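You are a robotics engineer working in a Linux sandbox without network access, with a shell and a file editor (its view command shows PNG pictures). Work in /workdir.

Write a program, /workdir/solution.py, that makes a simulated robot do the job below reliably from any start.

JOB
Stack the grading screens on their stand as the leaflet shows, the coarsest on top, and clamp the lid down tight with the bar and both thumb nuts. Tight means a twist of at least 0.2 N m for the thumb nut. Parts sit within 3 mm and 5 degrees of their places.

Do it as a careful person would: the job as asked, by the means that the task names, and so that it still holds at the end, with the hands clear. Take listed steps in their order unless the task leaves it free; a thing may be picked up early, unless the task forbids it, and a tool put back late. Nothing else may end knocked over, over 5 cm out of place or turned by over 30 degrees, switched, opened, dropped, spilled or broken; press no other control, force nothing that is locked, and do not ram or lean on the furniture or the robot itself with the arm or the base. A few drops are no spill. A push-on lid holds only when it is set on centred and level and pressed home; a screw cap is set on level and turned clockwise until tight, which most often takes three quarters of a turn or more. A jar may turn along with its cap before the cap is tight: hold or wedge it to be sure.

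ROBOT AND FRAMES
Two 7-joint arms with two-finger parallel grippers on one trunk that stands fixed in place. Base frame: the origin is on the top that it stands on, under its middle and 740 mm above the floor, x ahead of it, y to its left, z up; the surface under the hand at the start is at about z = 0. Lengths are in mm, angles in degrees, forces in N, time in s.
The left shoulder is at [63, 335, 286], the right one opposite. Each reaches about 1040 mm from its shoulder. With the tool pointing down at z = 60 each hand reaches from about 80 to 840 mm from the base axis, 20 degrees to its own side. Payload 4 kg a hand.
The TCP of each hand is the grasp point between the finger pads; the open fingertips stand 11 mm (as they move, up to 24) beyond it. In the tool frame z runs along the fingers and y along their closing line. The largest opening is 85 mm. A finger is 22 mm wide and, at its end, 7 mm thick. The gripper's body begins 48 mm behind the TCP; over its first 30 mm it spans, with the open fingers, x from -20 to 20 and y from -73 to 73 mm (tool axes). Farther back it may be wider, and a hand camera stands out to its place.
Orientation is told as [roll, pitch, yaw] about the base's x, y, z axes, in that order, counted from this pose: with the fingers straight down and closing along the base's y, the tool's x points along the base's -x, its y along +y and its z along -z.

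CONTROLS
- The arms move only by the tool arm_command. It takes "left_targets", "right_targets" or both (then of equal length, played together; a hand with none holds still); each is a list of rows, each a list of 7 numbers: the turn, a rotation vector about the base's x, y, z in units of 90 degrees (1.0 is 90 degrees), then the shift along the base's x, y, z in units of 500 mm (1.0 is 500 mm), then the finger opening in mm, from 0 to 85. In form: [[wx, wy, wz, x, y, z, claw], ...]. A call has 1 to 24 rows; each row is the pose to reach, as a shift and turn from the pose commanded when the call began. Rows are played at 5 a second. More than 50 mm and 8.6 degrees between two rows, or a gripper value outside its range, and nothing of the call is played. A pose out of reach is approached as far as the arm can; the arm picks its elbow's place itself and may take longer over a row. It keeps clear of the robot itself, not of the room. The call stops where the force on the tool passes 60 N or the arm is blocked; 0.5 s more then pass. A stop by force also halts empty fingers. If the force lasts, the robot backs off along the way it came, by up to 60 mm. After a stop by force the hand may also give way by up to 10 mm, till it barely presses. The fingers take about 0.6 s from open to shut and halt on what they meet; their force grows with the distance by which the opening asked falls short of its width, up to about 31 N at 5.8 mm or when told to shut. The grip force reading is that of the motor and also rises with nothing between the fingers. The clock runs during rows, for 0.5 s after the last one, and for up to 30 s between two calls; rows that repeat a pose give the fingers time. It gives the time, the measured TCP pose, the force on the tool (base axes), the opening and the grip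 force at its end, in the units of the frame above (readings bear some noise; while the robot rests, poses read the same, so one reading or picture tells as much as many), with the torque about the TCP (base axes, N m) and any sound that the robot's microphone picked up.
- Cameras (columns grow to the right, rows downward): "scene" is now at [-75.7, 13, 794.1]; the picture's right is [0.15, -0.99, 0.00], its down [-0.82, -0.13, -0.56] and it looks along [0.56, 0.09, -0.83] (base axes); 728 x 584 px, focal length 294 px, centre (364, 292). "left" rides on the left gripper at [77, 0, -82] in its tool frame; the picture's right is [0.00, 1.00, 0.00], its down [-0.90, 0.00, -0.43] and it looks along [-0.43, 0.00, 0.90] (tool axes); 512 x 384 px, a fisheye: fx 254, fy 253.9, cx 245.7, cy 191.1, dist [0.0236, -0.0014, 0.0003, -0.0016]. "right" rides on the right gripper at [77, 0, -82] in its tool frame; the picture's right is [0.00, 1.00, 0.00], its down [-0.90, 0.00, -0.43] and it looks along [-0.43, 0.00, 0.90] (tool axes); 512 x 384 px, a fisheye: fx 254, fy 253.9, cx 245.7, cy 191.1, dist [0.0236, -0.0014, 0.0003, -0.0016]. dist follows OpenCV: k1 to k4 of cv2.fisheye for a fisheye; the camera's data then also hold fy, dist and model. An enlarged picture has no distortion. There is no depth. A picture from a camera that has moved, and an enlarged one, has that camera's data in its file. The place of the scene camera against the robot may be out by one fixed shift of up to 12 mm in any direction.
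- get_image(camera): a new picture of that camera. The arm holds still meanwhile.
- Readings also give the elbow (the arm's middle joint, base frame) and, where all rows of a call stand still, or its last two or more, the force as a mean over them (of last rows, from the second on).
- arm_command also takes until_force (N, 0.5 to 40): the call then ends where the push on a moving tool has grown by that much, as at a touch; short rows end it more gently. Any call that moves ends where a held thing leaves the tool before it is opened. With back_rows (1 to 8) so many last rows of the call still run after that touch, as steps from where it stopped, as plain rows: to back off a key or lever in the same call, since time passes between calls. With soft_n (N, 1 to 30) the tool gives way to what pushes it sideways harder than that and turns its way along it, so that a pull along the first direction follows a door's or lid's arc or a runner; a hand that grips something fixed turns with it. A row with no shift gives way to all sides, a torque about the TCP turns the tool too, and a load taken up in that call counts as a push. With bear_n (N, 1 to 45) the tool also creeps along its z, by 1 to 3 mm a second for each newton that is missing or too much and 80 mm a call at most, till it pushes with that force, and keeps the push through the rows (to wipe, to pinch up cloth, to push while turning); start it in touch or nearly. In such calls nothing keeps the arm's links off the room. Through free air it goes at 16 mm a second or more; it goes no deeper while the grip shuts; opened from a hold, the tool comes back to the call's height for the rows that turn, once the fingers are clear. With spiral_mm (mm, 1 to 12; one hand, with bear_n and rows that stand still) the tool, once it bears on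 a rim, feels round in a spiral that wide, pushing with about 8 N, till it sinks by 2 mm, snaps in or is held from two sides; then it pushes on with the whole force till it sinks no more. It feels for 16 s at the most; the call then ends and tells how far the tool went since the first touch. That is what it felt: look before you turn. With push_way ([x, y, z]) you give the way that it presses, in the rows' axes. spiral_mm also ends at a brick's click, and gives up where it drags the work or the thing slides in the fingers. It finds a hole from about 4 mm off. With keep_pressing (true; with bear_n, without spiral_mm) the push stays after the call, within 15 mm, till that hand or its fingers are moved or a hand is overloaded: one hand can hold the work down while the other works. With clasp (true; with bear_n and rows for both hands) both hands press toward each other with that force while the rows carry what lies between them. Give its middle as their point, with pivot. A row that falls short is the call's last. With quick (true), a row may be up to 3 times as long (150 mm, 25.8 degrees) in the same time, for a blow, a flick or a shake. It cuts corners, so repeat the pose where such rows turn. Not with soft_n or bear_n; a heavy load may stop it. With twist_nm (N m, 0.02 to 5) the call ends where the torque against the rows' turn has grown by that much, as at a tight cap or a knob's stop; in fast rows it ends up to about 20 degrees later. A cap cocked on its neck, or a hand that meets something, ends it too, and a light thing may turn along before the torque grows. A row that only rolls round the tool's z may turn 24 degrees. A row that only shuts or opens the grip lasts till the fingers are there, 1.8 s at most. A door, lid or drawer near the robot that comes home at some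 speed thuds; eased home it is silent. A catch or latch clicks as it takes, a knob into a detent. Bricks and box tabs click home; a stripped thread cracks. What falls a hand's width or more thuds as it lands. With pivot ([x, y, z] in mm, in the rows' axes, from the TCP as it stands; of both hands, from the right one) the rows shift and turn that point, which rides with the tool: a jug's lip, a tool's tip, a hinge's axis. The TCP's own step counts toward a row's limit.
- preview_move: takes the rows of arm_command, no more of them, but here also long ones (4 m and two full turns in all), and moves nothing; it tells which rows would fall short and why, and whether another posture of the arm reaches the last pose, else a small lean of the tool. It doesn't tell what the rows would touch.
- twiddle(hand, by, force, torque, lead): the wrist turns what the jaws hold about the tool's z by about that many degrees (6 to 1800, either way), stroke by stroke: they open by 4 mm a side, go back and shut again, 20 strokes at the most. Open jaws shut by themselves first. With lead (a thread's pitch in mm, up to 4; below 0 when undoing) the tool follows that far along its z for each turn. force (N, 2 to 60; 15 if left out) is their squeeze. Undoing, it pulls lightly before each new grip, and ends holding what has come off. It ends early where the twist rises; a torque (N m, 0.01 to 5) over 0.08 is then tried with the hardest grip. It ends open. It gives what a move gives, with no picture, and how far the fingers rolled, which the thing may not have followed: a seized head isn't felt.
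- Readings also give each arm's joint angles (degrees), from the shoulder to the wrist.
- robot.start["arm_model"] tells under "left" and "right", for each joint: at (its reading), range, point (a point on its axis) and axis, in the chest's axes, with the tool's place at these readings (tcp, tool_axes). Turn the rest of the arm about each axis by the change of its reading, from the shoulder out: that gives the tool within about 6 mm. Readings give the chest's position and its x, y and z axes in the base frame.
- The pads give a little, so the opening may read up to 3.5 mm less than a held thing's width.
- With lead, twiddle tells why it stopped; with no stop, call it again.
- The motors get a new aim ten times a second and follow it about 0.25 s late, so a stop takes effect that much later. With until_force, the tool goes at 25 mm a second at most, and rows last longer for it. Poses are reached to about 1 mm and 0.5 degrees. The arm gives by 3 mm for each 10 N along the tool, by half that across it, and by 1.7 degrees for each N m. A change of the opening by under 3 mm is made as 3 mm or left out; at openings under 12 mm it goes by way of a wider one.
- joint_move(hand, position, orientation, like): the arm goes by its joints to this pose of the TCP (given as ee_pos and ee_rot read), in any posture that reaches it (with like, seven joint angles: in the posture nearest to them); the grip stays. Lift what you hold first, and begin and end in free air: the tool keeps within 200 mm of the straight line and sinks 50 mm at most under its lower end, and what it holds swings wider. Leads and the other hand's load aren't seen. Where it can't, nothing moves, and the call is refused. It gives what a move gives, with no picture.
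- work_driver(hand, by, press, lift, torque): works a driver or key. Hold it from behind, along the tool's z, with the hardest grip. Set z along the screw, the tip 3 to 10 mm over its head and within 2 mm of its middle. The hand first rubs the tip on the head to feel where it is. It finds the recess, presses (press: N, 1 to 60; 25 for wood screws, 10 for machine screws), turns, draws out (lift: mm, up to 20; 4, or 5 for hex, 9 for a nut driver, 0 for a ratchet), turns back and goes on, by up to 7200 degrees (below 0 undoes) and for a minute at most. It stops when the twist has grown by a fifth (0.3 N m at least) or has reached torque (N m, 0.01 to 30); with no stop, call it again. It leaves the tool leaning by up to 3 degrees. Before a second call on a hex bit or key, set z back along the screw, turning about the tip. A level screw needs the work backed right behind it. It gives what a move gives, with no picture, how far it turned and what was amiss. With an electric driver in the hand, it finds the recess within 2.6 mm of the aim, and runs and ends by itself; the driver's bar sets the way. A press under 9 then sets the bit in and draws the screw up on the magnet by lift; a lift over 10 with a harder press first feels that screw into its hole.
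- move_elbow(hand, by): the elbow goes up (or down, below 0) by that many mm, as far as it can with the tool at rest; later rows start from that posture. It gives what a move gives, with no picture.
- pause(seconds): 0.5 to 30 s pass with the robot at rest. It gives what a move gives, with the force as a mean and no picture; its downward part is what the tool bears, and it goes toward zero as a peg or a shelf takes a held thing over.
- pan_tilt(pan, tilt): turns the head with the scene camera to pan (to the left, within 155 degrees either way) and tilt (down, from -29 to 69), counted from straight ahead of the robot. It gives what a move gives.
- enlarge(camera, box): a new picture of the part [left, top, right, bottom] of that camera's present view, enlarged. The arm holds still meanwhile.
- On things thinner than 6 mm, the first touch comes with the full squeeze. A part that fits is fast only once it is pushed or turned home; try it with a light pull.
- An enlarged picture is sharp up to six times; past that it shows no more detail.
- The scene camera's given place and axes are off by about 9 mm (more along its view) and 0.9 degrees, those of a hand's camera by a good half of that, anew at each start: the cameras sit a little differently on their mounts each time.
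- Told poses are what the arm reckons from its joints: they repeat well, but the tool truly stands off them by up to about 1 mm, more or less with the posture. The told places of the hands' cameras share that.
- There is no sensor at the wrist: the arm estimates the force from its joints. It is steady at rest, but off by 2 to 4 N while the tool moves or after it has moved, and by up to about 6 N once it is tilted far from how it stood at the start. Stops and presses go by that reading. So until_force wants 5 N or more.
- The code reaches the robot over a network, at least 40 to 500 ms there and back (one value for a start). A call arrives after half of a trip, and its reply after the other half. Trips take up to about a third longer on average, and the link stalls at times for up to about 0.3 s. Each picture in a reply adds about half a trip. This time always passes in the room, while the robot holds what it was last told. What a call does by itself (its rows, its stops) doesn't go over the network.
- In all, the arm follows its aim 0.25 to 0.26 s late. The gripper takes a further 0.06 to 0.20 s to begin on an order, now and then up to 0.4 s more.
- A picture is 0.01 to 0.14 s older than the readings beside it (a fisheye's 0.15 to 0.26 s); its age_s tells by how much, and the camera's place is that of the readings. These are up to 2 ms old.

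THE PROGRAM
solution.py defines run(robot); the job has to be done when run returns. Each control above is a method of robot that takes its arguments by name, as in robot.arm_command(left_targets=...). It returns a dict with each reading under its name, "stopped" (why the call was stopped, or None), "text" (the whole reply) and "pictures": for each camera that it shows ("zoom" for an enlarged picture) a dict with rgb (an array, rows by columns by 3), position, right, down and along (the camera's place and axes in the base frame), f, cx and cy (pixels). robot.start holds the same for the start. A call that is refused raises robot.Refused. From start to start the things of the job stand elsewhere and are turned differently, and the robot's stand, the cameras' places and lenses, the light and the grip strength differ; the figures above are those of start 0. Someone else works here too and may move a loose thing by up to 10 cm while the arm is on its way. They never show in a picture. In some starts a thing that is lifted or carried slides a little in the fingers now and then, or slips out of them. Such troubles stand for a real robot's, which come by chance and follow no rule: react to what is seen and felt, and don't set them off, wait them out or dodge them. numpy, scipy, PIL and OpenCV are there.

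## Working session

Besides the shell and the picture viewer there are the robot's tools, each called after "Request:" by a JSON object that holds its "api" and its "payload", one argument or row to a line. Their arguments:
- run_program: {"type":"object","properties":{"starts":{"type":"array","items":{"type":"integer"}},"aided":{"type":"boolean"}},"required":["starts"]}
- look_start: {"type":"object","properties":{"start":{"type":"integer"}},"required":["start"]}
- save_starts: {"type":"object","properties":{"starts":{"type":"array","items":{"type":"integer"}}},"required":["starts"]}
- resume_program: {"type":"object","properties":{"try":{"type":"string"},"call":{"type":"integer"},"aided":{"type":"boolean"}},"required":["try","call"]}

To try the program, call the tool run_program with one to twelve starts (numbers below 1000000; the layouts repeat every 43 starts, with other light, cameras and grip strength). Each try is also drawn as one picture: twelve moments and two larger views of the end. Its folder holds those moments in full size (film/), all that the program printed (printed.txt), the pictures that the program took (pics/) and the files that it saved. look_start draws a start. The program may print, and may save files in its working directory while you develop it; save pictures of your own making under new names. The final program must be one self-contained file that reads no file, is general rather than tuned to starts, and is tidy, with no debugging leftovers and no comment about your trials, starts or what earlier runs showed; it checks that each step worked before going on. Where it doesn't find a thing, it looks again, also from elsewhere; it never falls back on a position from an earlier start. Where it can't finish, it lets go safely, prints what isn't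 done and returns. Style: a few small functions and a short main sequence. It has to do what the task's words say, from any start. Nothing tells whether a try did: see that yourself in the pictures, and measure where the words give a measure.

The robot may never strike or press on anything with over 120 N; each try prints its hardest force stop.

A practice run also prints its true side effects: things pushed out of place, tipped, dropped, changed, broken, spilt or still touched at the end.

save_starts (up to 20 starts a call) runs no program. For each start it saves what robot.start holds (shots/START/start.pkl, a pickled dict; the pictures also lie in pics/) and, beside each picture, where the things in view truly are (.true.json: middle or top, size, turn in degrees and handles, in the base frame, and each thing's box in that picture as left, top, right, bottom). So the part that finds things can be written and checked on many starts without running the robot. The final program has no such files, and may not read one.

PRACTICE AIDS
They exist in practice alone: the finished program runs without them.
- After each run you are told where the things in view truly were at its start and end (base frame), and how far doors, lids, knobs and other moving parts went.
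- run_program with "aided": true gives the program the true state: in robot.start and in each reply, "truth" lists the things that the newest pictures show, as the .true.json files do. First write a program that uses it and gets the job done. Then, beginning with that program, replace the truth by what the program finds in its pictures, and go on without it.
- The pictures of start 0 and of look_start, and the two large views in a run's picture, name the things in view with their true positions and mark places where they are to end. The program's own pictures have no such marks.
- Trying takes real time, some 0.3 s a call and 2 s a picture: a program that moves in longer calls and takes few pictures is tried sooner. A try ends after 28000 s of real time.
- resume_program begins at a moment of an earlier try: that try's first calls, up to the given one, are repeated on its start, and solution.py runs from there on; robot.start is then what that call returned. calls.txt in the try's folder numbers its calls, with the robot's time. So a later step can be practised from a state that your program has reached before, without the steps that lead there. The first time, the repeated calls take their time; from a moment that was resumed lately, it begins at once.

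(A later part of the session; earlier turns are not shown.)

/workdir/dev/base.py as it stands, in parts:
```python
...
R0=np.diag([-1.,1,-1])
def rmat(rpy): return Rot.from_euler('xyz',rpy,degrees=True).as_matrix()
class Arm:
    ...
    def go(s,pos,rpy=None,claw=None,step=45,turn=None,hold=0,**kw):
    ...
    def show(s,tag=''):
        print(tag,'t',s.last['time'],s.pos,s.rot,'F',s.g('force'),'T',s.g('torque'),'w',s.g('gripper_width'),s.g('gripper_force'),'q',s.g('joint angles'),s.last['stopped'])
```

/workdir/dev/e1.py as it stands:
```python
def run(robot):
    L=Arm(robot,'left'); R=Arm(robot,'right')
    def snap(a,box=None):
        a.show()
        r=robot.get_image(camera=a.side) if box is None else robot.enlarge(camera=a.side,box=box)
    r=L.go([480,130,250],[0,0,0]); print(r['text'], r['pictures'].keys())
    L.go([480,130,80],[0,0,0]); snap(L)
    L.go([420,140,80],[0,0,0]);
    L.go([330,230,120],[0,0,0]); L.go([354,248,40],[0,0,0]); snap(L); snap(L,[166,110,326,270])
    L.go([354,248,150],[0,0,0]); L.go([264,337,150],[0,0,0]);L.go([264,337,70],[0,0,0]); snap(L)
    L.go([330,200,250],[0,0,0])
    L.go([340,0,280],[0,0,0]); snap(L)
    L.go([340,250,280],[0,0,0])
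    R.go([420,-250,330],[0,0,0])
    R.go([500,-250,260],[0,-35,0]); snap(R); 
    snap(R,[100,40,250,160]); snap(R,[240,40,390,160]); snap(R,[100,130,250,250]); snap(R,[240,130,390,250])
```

View /tmp/m1.png

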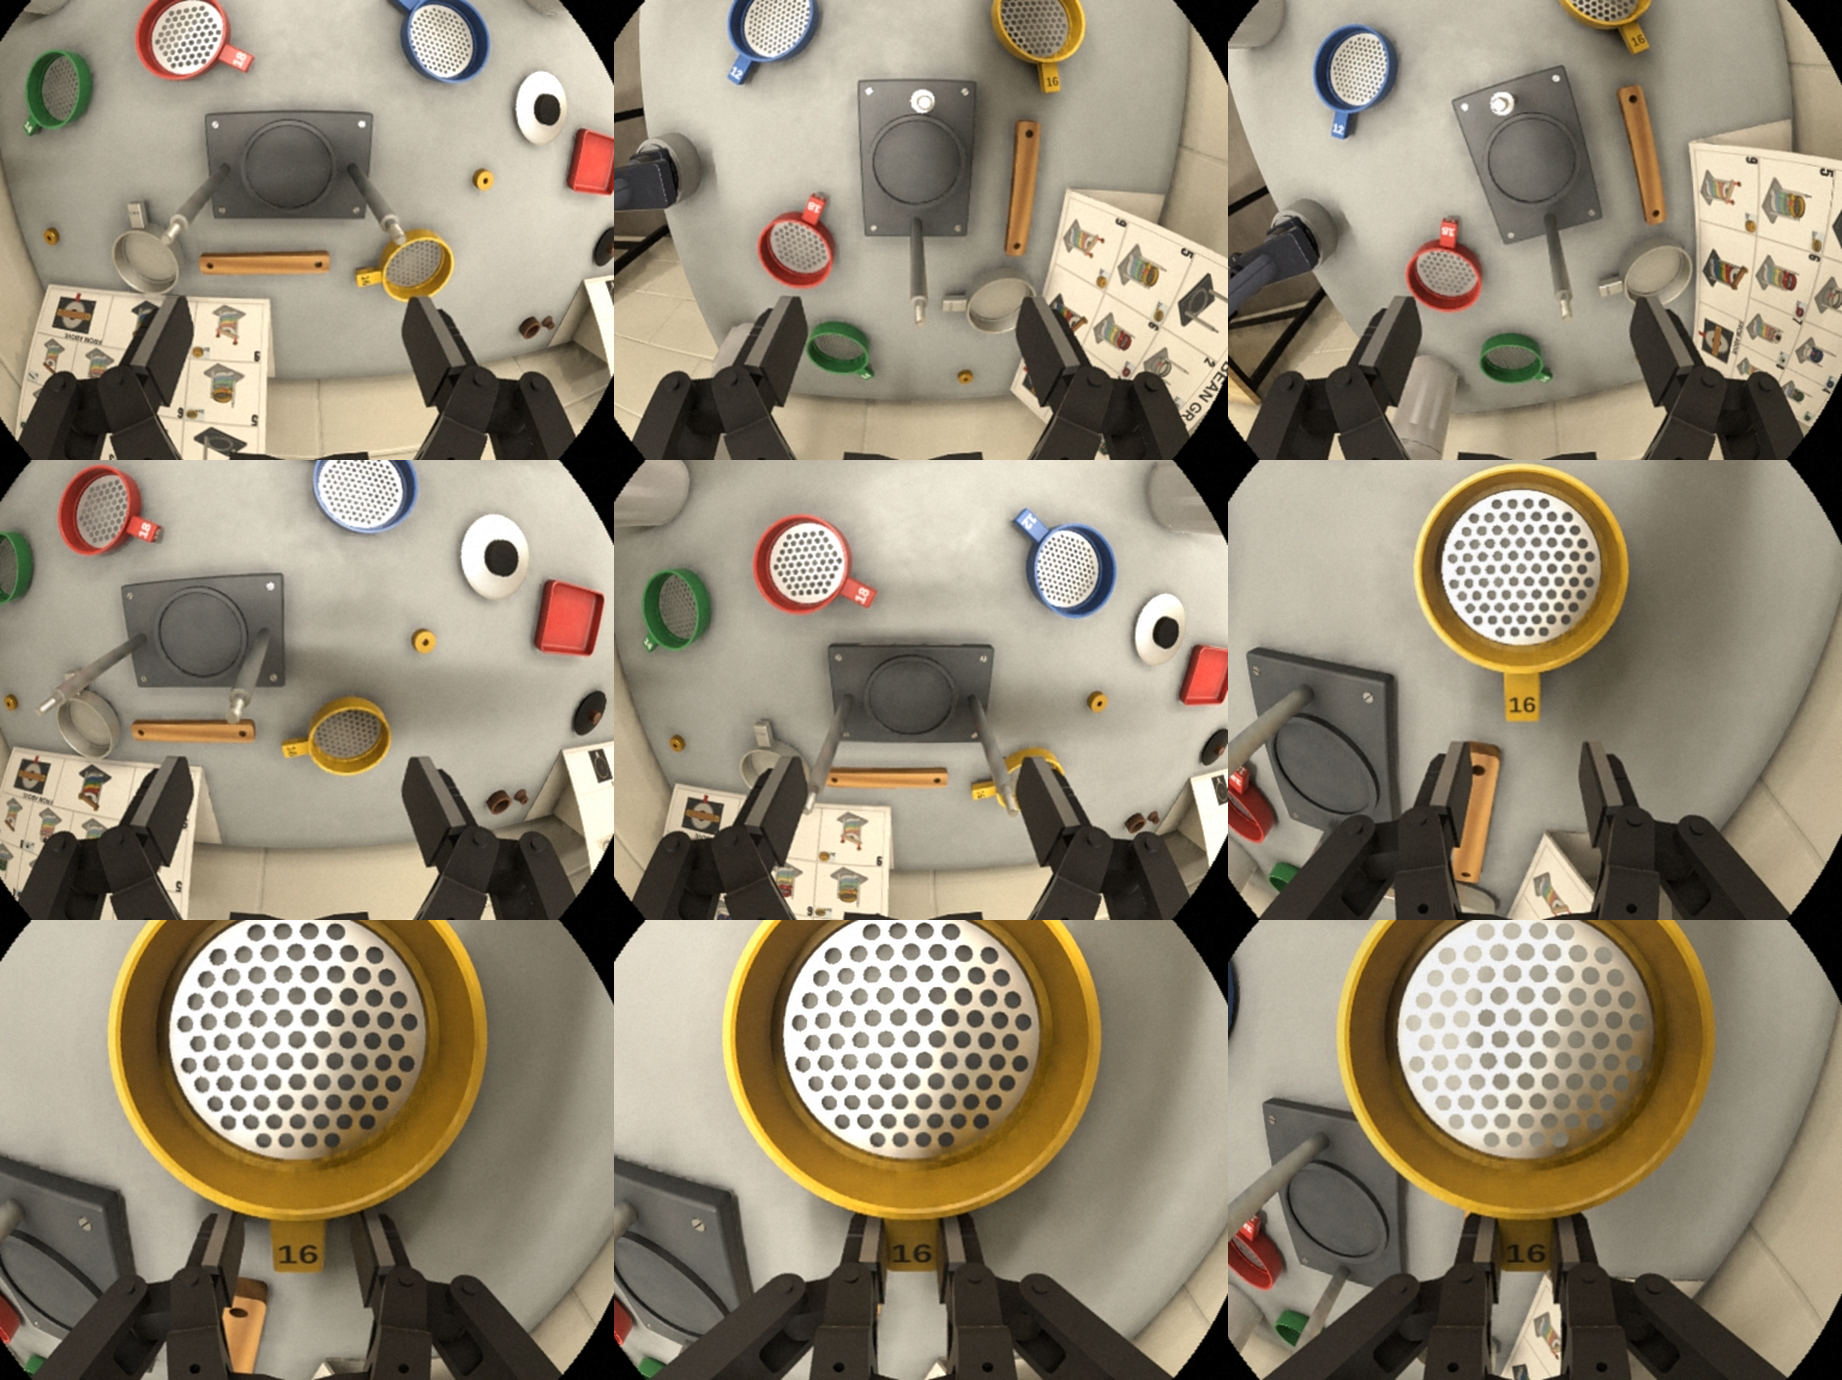

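View /tmp/m2.png

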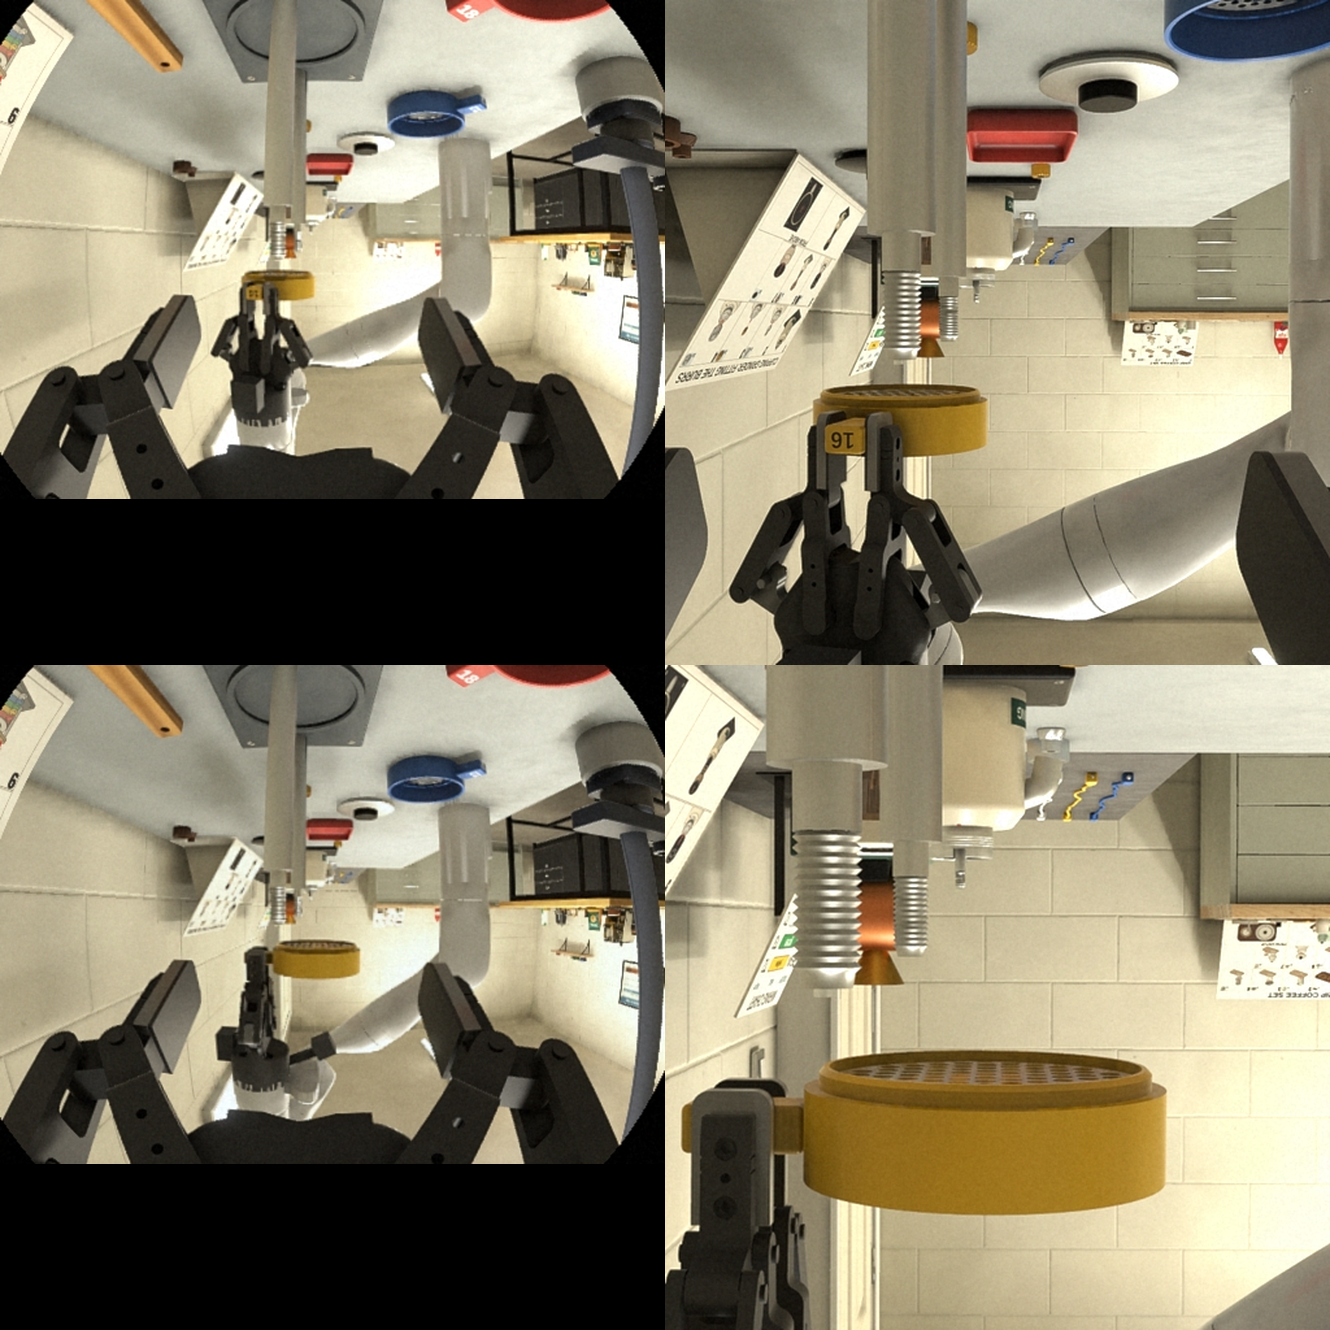

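```bash
cd /workdir; cat > dev/cam.py <<'E'
import json, numpy as np, cv2
from PIL import Image
from scipy.spatial.transform import Rotation as Rot
def load(p):
    d=json.load(open(p+'.json')); d['rgb']=np.array(Image.open(p+'.png').convert('RGB')); return d
def frame(d,e=None):
    R=np.array([d['right'],d['down'],d['along']],float).T
    u,_,vt=np.linalg.svd(R); R=u@vt
    p=np.array(d['position'],float)
    if e is not None:
        p=p+R@e[:3]; R=R@Rot.from_rotvec(np.radians(e[3:6])).as_matrix()
    return p,R
def proj(d,P,e=None):
    p,R=frame(d,e); X=(np.atleast_2d(P)-p)@R
    if d.get('model')=='fisheye':
        r=np.hypot(X[:,0],X[:,1])+1e-9; t=np.arctan2(r,X[:,2]); k=d['dist']
        s=t*(1+k[0]*t**2+k[1]*t**4+k[2]*t**6+k[3]*t**8)/r
    else: s=1/X[:,2]
    return np.c_[d['f']*X[:,0]*s+d['cx'], d.get('fy',d['f'])*X[:,1]*s+d['cy']]
def ray(d,uv,e=None):
    p,R=frame(d,e); uv=np.atleast_2d(uv).astype(float)
    x=(uv[:,0]-d['cx'])/d['f']; y=(uv[:,1]-d['cy'])/d.get('fy',d['f'])
    if d.get('model')=='fisheye':
        td=np.hypot(x,y)+1e-12; t=td.copy(); k=d['dist']
        for _ in range(8): t=td/(1+k[0]*t**2+k[1]*t**4+k[2]*t**6+k[3]*t**8)
        V=np.c_[x/td*np.sin(t),y/td*np.sin(t),np.cos(t)]
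    else: V=np.c_[x,y,np.ones_like(x)]
    return p,V@R.T
def hit(d,uv,z,e=None):
    p,V=ray(d,uv,e); return p+V*((z-p[2])/V[:,2:3])
def ortho(d,c,z,half,res,e=None):
    n=int(2*half/res); g=(np.arange(n)-(n-1)/2)*res
    X,Y=np.meshgrid(c[0]-g,c[1]-g,indexing='ij')
    uv=proj(d,np.c_[X.ravel(),Y.ravel(),np.full(X.size,z)],e).astype(np.float32)
    return cv2.remap(d['rgb'],uv[:,0].reshape(n,n),uv[:,1].reshape(n,n),cv2.INTER_CUBIC)
E
cat > /tmp/a.py <<'E'
import sys; sys.path.insert(0,'dev')
from cam import *
ims=[ortho(load(f'runs/004_start0/pics/{n}_left'),(340,-10),12,130,0.5) for n in ('003','007','010','020','023','027')]
Image.fromarray(np.vstack([np.hstack(ims[:3]),np.hstack(ims[3:])])).save('/tmp/m1.png')
print(open('runs/004_start0/pics/054_zoom.json').read())
E
python3 /tmp/a.py
```

```text
{"position": [330.5, -236.9, 185.6], "right": [-1.0, 0.0009, 0.0031], "down": [0.0031, -0.011, 1.0], "along": [0.001, 1.0, 0.011], "f": 1039.5, "cx": 254.5, "cy": 212.3, "age_s": 0.207}
```

View /tmp/m1.png

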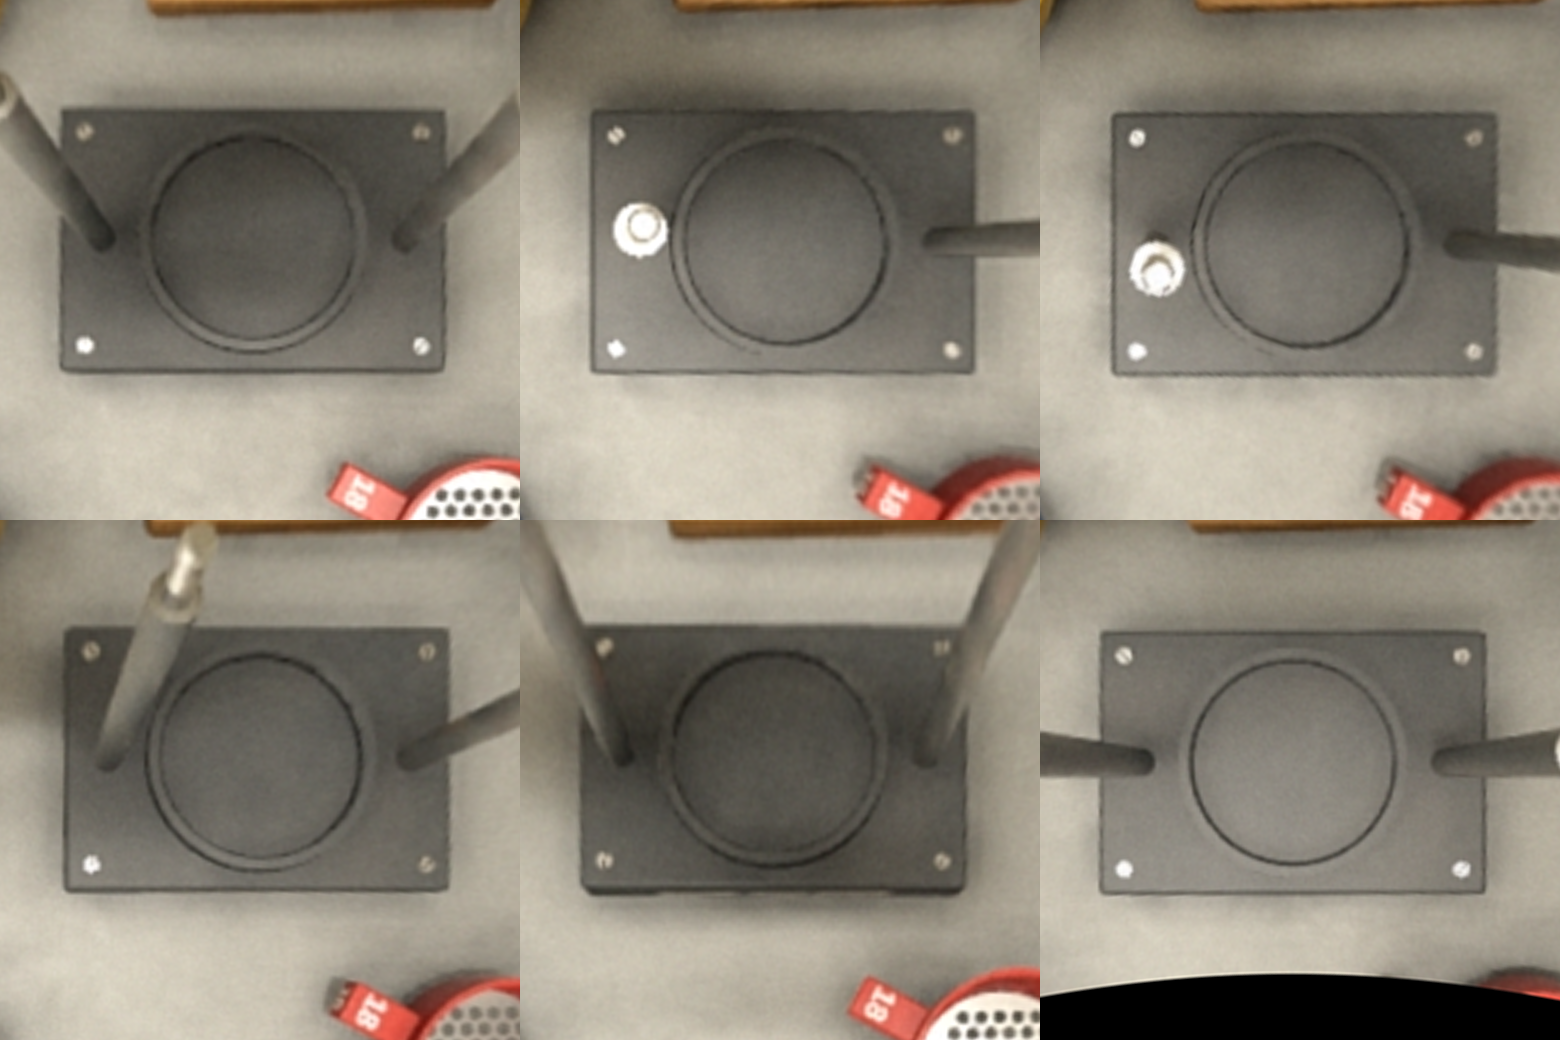

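```bash
cd /workdir; cat > /tmp/a.py <<'E'
import sys; sys.path.insert(0,'dev')
from cam import *
import pickle
ims=[]
for s in (0,2,3,5,7,12,15,18,9):
    d=pickle.load(open(f'shots/{s}/start.pkl','rb'))['pictures']['scene']
    im=ortho(d,(400,-100),0,900,3).copy()
    for g in range(-1000,1400,200):
        r=int(299.5-(g-400)/3); c=int(299.5-(g+100)/3)
        cv2.line(im,(0,r),(8,r),(255,255,0)); cv2.putText(im,str(g),(10,r),0,0.35,(255,255,0))
        cv2.line(im,(c,0),(c,8),(255,255,0)); cv2.putText(im,str(g),(c,20),0,0.35,(255,255,0))
    cv2.putText(im,str(s),(540,580),0,1,(255,0,0),2)
    ims.append(im)
Image.fromarray(np.vstack([np.hstack(ims[i:i+3]) for i in (0,3,6)])).save('/tmp/m1.png')
E
python3 /tmp/a.py
```

```text
(no output)
```

View /tmp/m1.png

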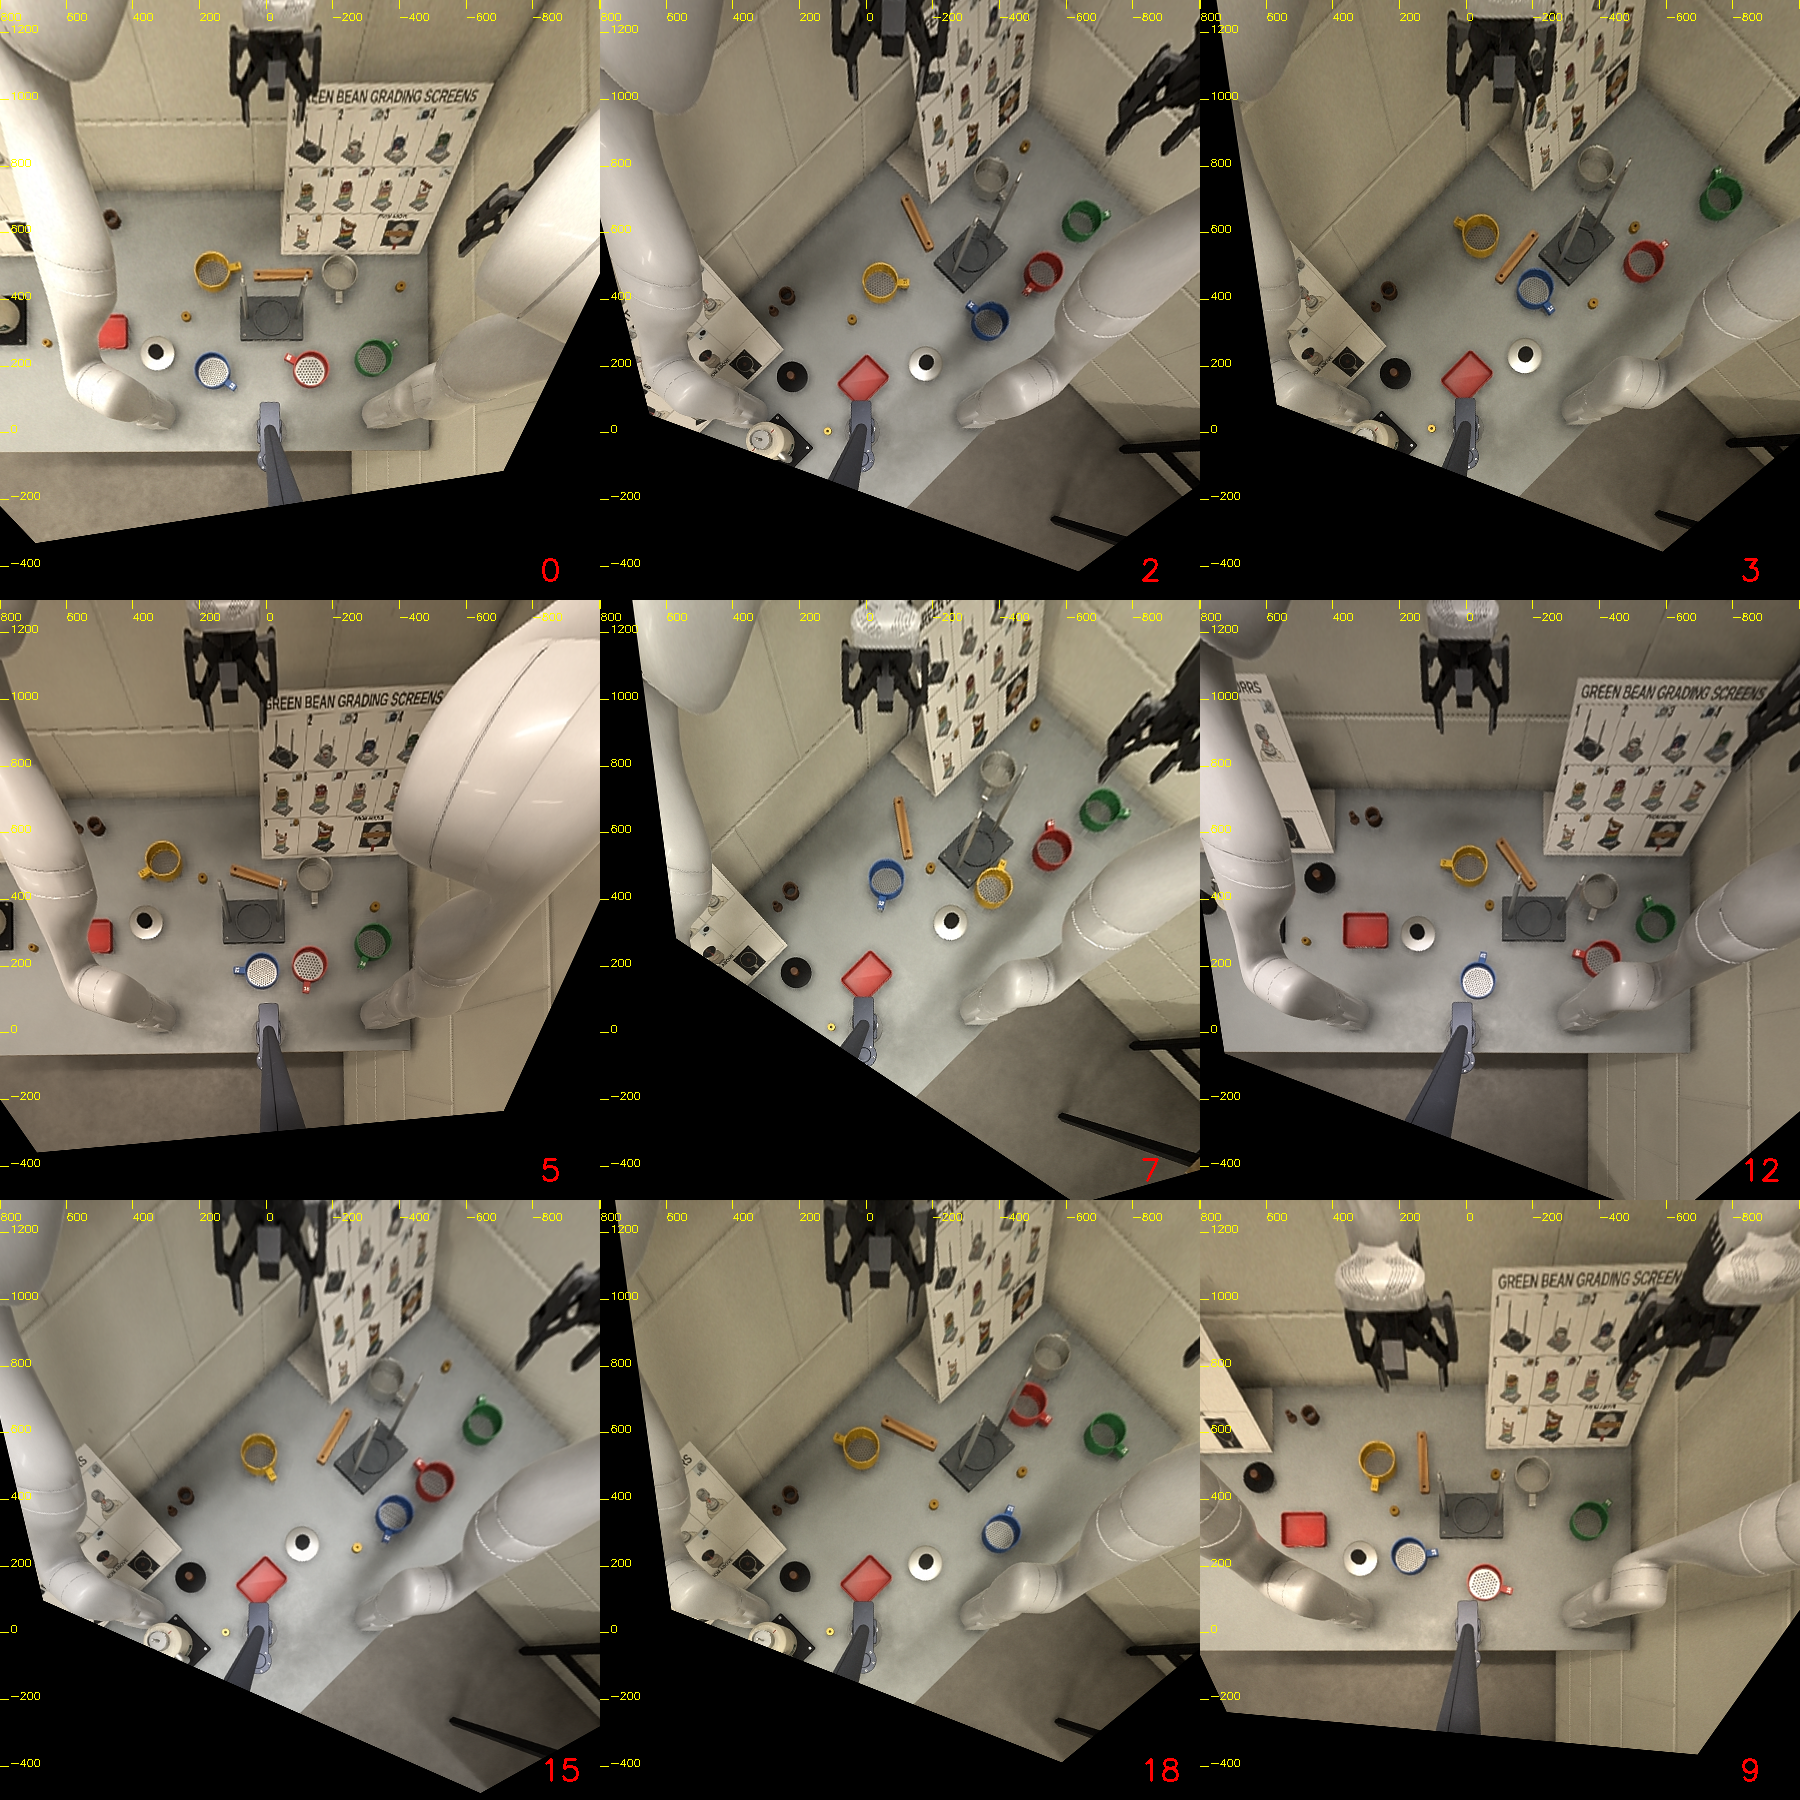

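```bash
cd /workdir; cat > /tmp/a.py <<'E'
import sys; sys.path.insert(0,'dev')
from cam import *
from scipy.optimize import least_squares
from scipy import ndimage as ndi
D=[load(f'runs/004_start0/pics/{n}_left') for n in ('003','007','010','020','023','027','032','039')]
obs=[]
for i,d in enumerate(D):
    for sx in(-1,1):
        for sy in(-1,1):
            c=np.array([348+53*sx,-6+84*sy])
            for it in range(3):
                h=10 if it==0 else 7
                o=ortho(d,c,13,h,0.25).astype(float).mean(2)
                bg=np.median(o); w=np.clip((o-bg)/(np.percentile(o,93)-bg+1e-6),0.3,0.7)-0.3
                if w.sum()==0: break
                r,cc=ndi.center_of_mass(w); n=o.shape[0]
                c=c-(np.array([r,cc])-(n-1)/2)*0.25
            area=(w>0.2).sum()/16
            print(i,sx,sy,c.round(2),area, (np.percentile(o,93)-bg).round())
            if 25<area<75 and np.percentile(o,93)-bg>20: obs.append((i,sx,sy,proj(d,[*c,13])[0]))
def res(x):
    r=[]
    for i,sx,sy,uv in obs:
        a=np.radians(x[2]); P=np.array([x[0]+x[3]*sx*np.cos(a)-x[4]*sy*np.sin(a),x[1]+x[3]*sx*np.sin(a)+x[4]*sy*np.cos(a),x[5]])
        r+=list(proj(D[i],P,x[6:])[0]-uv)
    return np.r_[r,x[6:9]/30,x[9:]/3]
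s=least_squares(res,[348,-6,0,53,84,13,0,0,0,0,0,0],loss='soft_l1',f_scale=0.3)
print(s.x.round(2)); print(s.fun.round(1)); print(np.sqrt(np.diag(np.linalg.inv(s.jac.T@s.jac))).round(2)*0.3)
E
python3 /tmp/a.py
```

```text
0 -1 -1 [296.9  -90.39] 47.3125 107.0
0 -1 1 [297.18  77.29] 47.875 128.0
0 1 -1 [403.48 -90.48] 45.1875 46.0
0 1 1 [403.61  77.4 ] 43.0 61.0
1 -1 -1 [294.91 -95.5 ] 40.8125 90.0
1 -1 1 [295.64  71.88] 47.3125 99.0
1 1 -1 [401.81 -96.04] 46.375 51.0
1 1 1 [401.99  71.97] 43.5625 93.0
2 -1 -1 [294.36 -96.57] 45.5 73.0
2 -1 1 [294.52  71.42] 50.9375 102.0
2 1 -1 [400.8 -96.8] 45.6875 51.0
2 1 1 [400.86  71.35] 47.25 125.0
3 -1 -1 [297.32 -92.74] 42.125 46.0
3 -1 1 [297.52  74.31] 49.5625 112.0
3 1 -1 [403.86 -93.15] 50.375 39.0
3 1 1 [404.09  74.52] 53.8125 55.0
4 -1 -1 [299.06 -90.98] 43.875 60.0
4 -1 1 [299.59  77.68] 41.875 71.0
4 1 -1 [405.72 -90.83] 44.1875 35.0
4 1 1 [406.04  77.5 ] 43.5 71.0
5 -1 -1 [295.4  -90.52] 49.9375 105.0
5 -1 1 [295.48  77.58] 49.4375 106.0
5 1 -1 [401.88 -90.69] 45.4375 76.0
5 1 1 [401.93  77.67] 48.0 94.0
6 -1 -1 [296.2  -86.63] 47.5 2.0
6 -1 1 [281.96  88.38] 55.875 13.0
6 1 -1 [417.01 -92.27] 89.8125 6.0
6 1 1 [398.48  78.32] 30.5 16.0
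7 -1 -1 [291.98 -89.24] 36.375 4.0
7 -1 1 [285.05  86.04] 31.6875 79.0
7 1 -1 [388.97 -82.82] 58.25 2.0
7 1 1 [390.94  69.53] 87.4375 18.0
[ 3.4677e+02 -8.2500e+00  8.0000e-02  5.1990e+01  8.2000e+01  1.8950e+01
  1.5000e-01  3.7000e-01  1.8300e+00  4.9000e-01 -2.5000e-01 -2.4000e-01]
[-0.   0.2 -0.1  0.1 -0.2  0.1 -0.1  0.3  0.3  0.3 -0.1 -0.1  0.1  0.2
 -0.1 -0.1 -0.2 -0.  -0.1 -0.2 -0.  -0.1 -0.2 -0.2  0.  -0.4  0.3 -0.4
 -0.1 -0.3  0.  -0.2  0.1  0.  -0.1 -0.  -0.1  0.3  0.   0.5  0.3 -0.
 -0.1 -0.1  0.2 -0.2 -0.  -0.   4.  15.5  0.   0.   0.1  0.2 -0.1 -0.1]
[0.153 0.156 0.12  0.132 0.171 9.042 1.287 4.086 8.085 0.24  0.195 0.123]
```

```bash
cd /workdir; cat >> dev/base.py <<'E'
class Kin:
    def __init__(s,start,side):
        m=start['arm_model'][side]; s.m={k:np.array(v,float) for k,v in m.items()}
        s.off=np.array(start['chest position']); s.side=side
    def fk(s,q):
        m=s.m; R=np.eye(3); t=np.zeros(3); pts=[]; ax=[]
        Rs=Rot.from_rotvec(m['axis']*np.radians(np.array(q)-m['at'])[:,None]).as_matrix()
        for Ri,p,a in zip(Rs,m['point'],m['axis']):
            pts.append(R@p+t+s.off); ax.append(R@a)
            t=t+R@(p-Ri@p); R=R@Ri
        return R@m['tcp']+t+s.off, R@m['tool_axes'].T, np.array(pts), np.array(ax)
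    def ik(s,pos,R,q3=0):
        az=np.degrees(np.arctan2(*(pos-s.m['point'][1])[1::-1]))
        sg=s.m['axis'][0][2]
        q=np.array([sg*az,30,q3,90,0,60,0.])
        Rn=s.fk(q)[1]; a7=s.fk(q)[3][6]
        q[6]=np.degrees(Rot.from_matrix(R@Rn.T).as_rotvec()@a7)
        free=[0,1,3,4,5,6]
        for it in range(30):
            p,Rq,pts,ax=s.fk(q)
            e=np.r_[(pos-p)/300,Rot.from_matrix(R@Rq.T).as_rotvec()]
            if np.abs(e).max()<2e-4: break
            J=np.c_[np.cross(ax,p-pts)/300,ax].T[:,free]
            d=np.linalg.solve(J.T@J+1e-4*np.eye(6),J.T@e)
            q[free]+=np.degrees(d*min(1,0.5/np.abs(d).max()))
        q[6]=(q[6]+180)%360-180
        return q,np.abs(e).max()
def jm(a,pos,rpy,q3=0):
    q,e=a.kin.ik(np.array(pos,float),rmat(rpy)@R0,q3)
    t=a.last['time']
    a.last=a.r.joint_move(hand=a.side,position=[float(x) for x in pos],orientation=[float(x) for x in rpy],like=[float(x) for x in q])
    a.show(f'jm want {q.round(0)} {e:.4f} dt {a.last["time"]-t:.1f}')
np.set_printoptions(suppress=True,precision=2,linewidth=200)
E
cat > dev/e3.py <<'E'
def run(robot):
    L=Arm(robot,'left'); R=Arm(robot,'right')
    L.kin=Kin(robot.start,'left'); R.kin=Kin(robot.start,'right')
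    def snap(a,box=None):
        r=robot.get_image(camera=a.side) if box is None else robot.enlarge(camera=a.side,box=box)
    jm(L,[400,200,300],[0,0,0]); print(L.last['text'])
    jm(R,[330,-300,330],[0,0,90])
    # side views of the left hand
    R.go([400,-200,260],[0,-65,90]); R.show()
    L.go([400,200,130],[0,0,0]); L.show(); snap(R,[146,91,346,291])
    L.go([400,200,130],[0,0,90],claw=25); L.show(); snap(R,[146,91,346,291])
    L.go([400,200,130],[0,0,180],turn=90); L.show(); snap(R,[146,91,346,291])
    R.go([330,-300,330],[0,0,90]); R.show()
    L.go([400,200,260],[0,0,180],claw=0); L.show()
    def touch(p,z0,z1,yaw=180):
        L.go([*p,260],[0,0,yaw]); L.go([*p,z0],[0,0,yaw]); L.go([*p,z0],[0,0,yaw]); L.show('pre')
        L.go([*p,z1],[0,0,yaw],step=2,until_force=5); L.show('touch'); print(robot.pause(seconds=0.5)['left_mean force'])
        L.go([*p,z0+10],[0,0,yaw]); L.go([*p,260],[0,0,yaw])
    touch([270,-8],35,15)
    touch([335,-8],50,25)
    touch([347,66],235,195)
    for p,y in (([200,100,240],270),([200,-150,240],180),([450,-200,240],90),([550,200,240],100),([330,330,240],200),([277,-8,240],180)):
        L.go(p,[0,0,y]); L.show('tr'); print(L.g('elbow'), L.kin.ik(np.array(p,float),rmat([0,0,y])@R0)[0])
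E
cat dev/base.py dev/e3.py > solution.py
```

```text
(no output)
```

Request:
{"api": "run_program", "payload": {
  "starts": [0]
}}

```text
start 0: the program ran to its end; ended at 80 s after 38 calls; force stops 0; side effects: none; picture: runs/005_start0/film.png
truly, at the start (base frame, mm): catch pan middle [454.0, -210.0, 16.0], turned -90.0 degrees; blue grading screen middle [175.0, 154.0, 16.0], turned -38.0 degrees; green grading screen middle [230.0, -327.0, 16.0], turned 34.0 degrees; yellow grading screen middle [484.0, 148.0, 16.0], turned 12.0 degrees; red grading screen middle [196.0, -110.0, 16.0], turned 151.0 degrees; screen lid middle [244.0, 337.0, 12.0], turned -163.0 degrees; clamp bar middle [479.0, -45.0, 7.0], turned 92.0 degrees; thumb nut middle [354.0, 248.0, 7.0], turned 69.0 degrees; thumb nut middle [442.0, -401.0, 7.0], turned 24.0 degrees; grading leaflet middle [640.0, -250.0, 133.0], turned -90.0 degrees
truly, at the end (base frame, mm): catch pan middle [454.0, -210.0, 16.0], turned -90.0 degrees; blue grading screen middle [175.0, 154.0, 16.0], turned -38.0 degrees; green grading screen middle [230.0, -327.0, 16.0], turned 34.0 degrees; yellow grading screen middle [484.0, 148.0, 16.0], turned 12.0 degrees; red grading screen middle [196.0, -110.0, 16.0], turned 151.0 degrees; screen lid middle [244.0, 337.0, 12.0], turned -163.0 degrees; clamp bar middle [479.0, -45.0, 7.0], turned 92.0 degrees; thumb nut middle [354.0, 248.0, 7.0], turned 69.0 degrees; thumb nut middle [442.0, -401.0, 7.0], turned 24.0 degrees; grading leaflet middle [640.0, -250.0, 133.0], turned -90.0 degrees
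1  41.2 -17.5] None
STOP stopped in row 8 (left hand): the force on the tool changed by as much as was asked; the commanded pose now lies on the row's line, as far along as the tool got
touch t 43.9 [335.4  -7.5  39.9] [  0.1   0.1 179.9] F [-0.8 -0.5  2.1] T [ 0.04 -0.17  0.16] w 0.0 24.5 q [ 73.8  42.6  34.6 109.2 -37.   39.7 -16.7] stopped in row 8 (left hand): the force on the tool changed by as much as was asked; the commanded pose now lies on the row's line, as far along as the tool got
[-1.04, -0.58, 1.61]
pre t 52.3 [346.6  66.3 235.1] [  0.    0.  179.8] F [-0.6 -0.7  0.7] T [ 0.13 -0.11  0.02] w 0.0 25.0 q [ 79.7  19.1  49.3 103.8 -16.   64.4 -24.7] None
STOP stopped in row 11 (left hand): the force on the tool changed by as much as was asked; the commanded pose now lies on the row's line, as far along as the tool got
touch t 55.3 [346.6  66.7 219.8] [  0.    0.  179.8] F [0.1 0.1 1.7] T [ 0.08 -0.02  0.08] w 0.0 25.4 q [ 78.8  20.2  48.4 105.5 -17.   61.9 -23.8] stopped in row 11 (left hand): the force on the tool changed by as much as was asked; the commanded pose now lies on the row's line, as far along as the tool got
[0.17, -0.15, 1.27]
tr t 62.0 [199.8 100.2 239.4] [  0.   -0.4 -89.9] F [-0.6 -0.1  1.3] T [ 0.22  0.01 -0.12] w 0.0 25.2 q [ 112.9   -3.2   53.2  122.     2.8   59.6 -151.3] None
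[ 74.  344.  706.2] [  58.39   -0.4     0.    120.4     0.01   60.01 -148.39]
tr t 65.4 [ 200.6 -150.5  240.2] [  -0.2    0.5 -179.9] F [0.  0.5 0. ] T [-0.02  0.08  0.06] w 0.0 25.1 q [ 93.   30.8  31.4  81.2 -15.7  72.5 -60.6] None
[ 54.9 112.  646. ] [ 73.59  28.94   0.    80.51   0.    70.56 -73.59]
tr t 68.7 [ 450.  -199.9  240.5] [ 0.1 -0.3 89.9] F [-1.   0.1 -0.4] T [-0.01 -0.09  0.01] w 0.0 25.1 q [56.  55.2 10.1 30.4 -8.2 95.  39.1] None
[258.3  45.9 525.1] [53.54 54.94  0.   31.07 -0.   94.   36.46]
tr t 72.3 [550.1 198.3 239.9] [  0.   0. 100.] F [-0.3 -1.7  1.4] T [ 0.31  0.   -0.08] w 0.0 25.5 q [24.3 30.1 15.6 79.3 -8.2 71.7 71.8] None
[255.9 248.1 649.1] [14.71 29.84  0.   78.98  0.   71.18 65.3 ]
tr t 76.5 [329.9 331.4 240.5] [   0.2    0.1 -159.9] F [-0.1 -0.3  0.7] T [ 0.09 -0.01 -0.04] w 0.0 25.6 q [ 34.9  -1.7  35.2 121.3   1.   60.  -20.3] None
[ 56.  340.9 706.9] [ -0.27  -0.31   0.   120.3    0.01  60.01 -19.72]
tr t 79.7 [277.5  -6.9 239.4] [  0.1   0.  179.9] F [ 0.9 -1.2  0.3] T [0.21 0.21 0.  ] w 0.0 25.0 q [ 65.2  16.4  10.7 100.3  -3.4  63.5 -53.2] None
[115.  223.  689.1] [ 57.12  16.58   0.    99.8    0.    63.62 -57.11]
```

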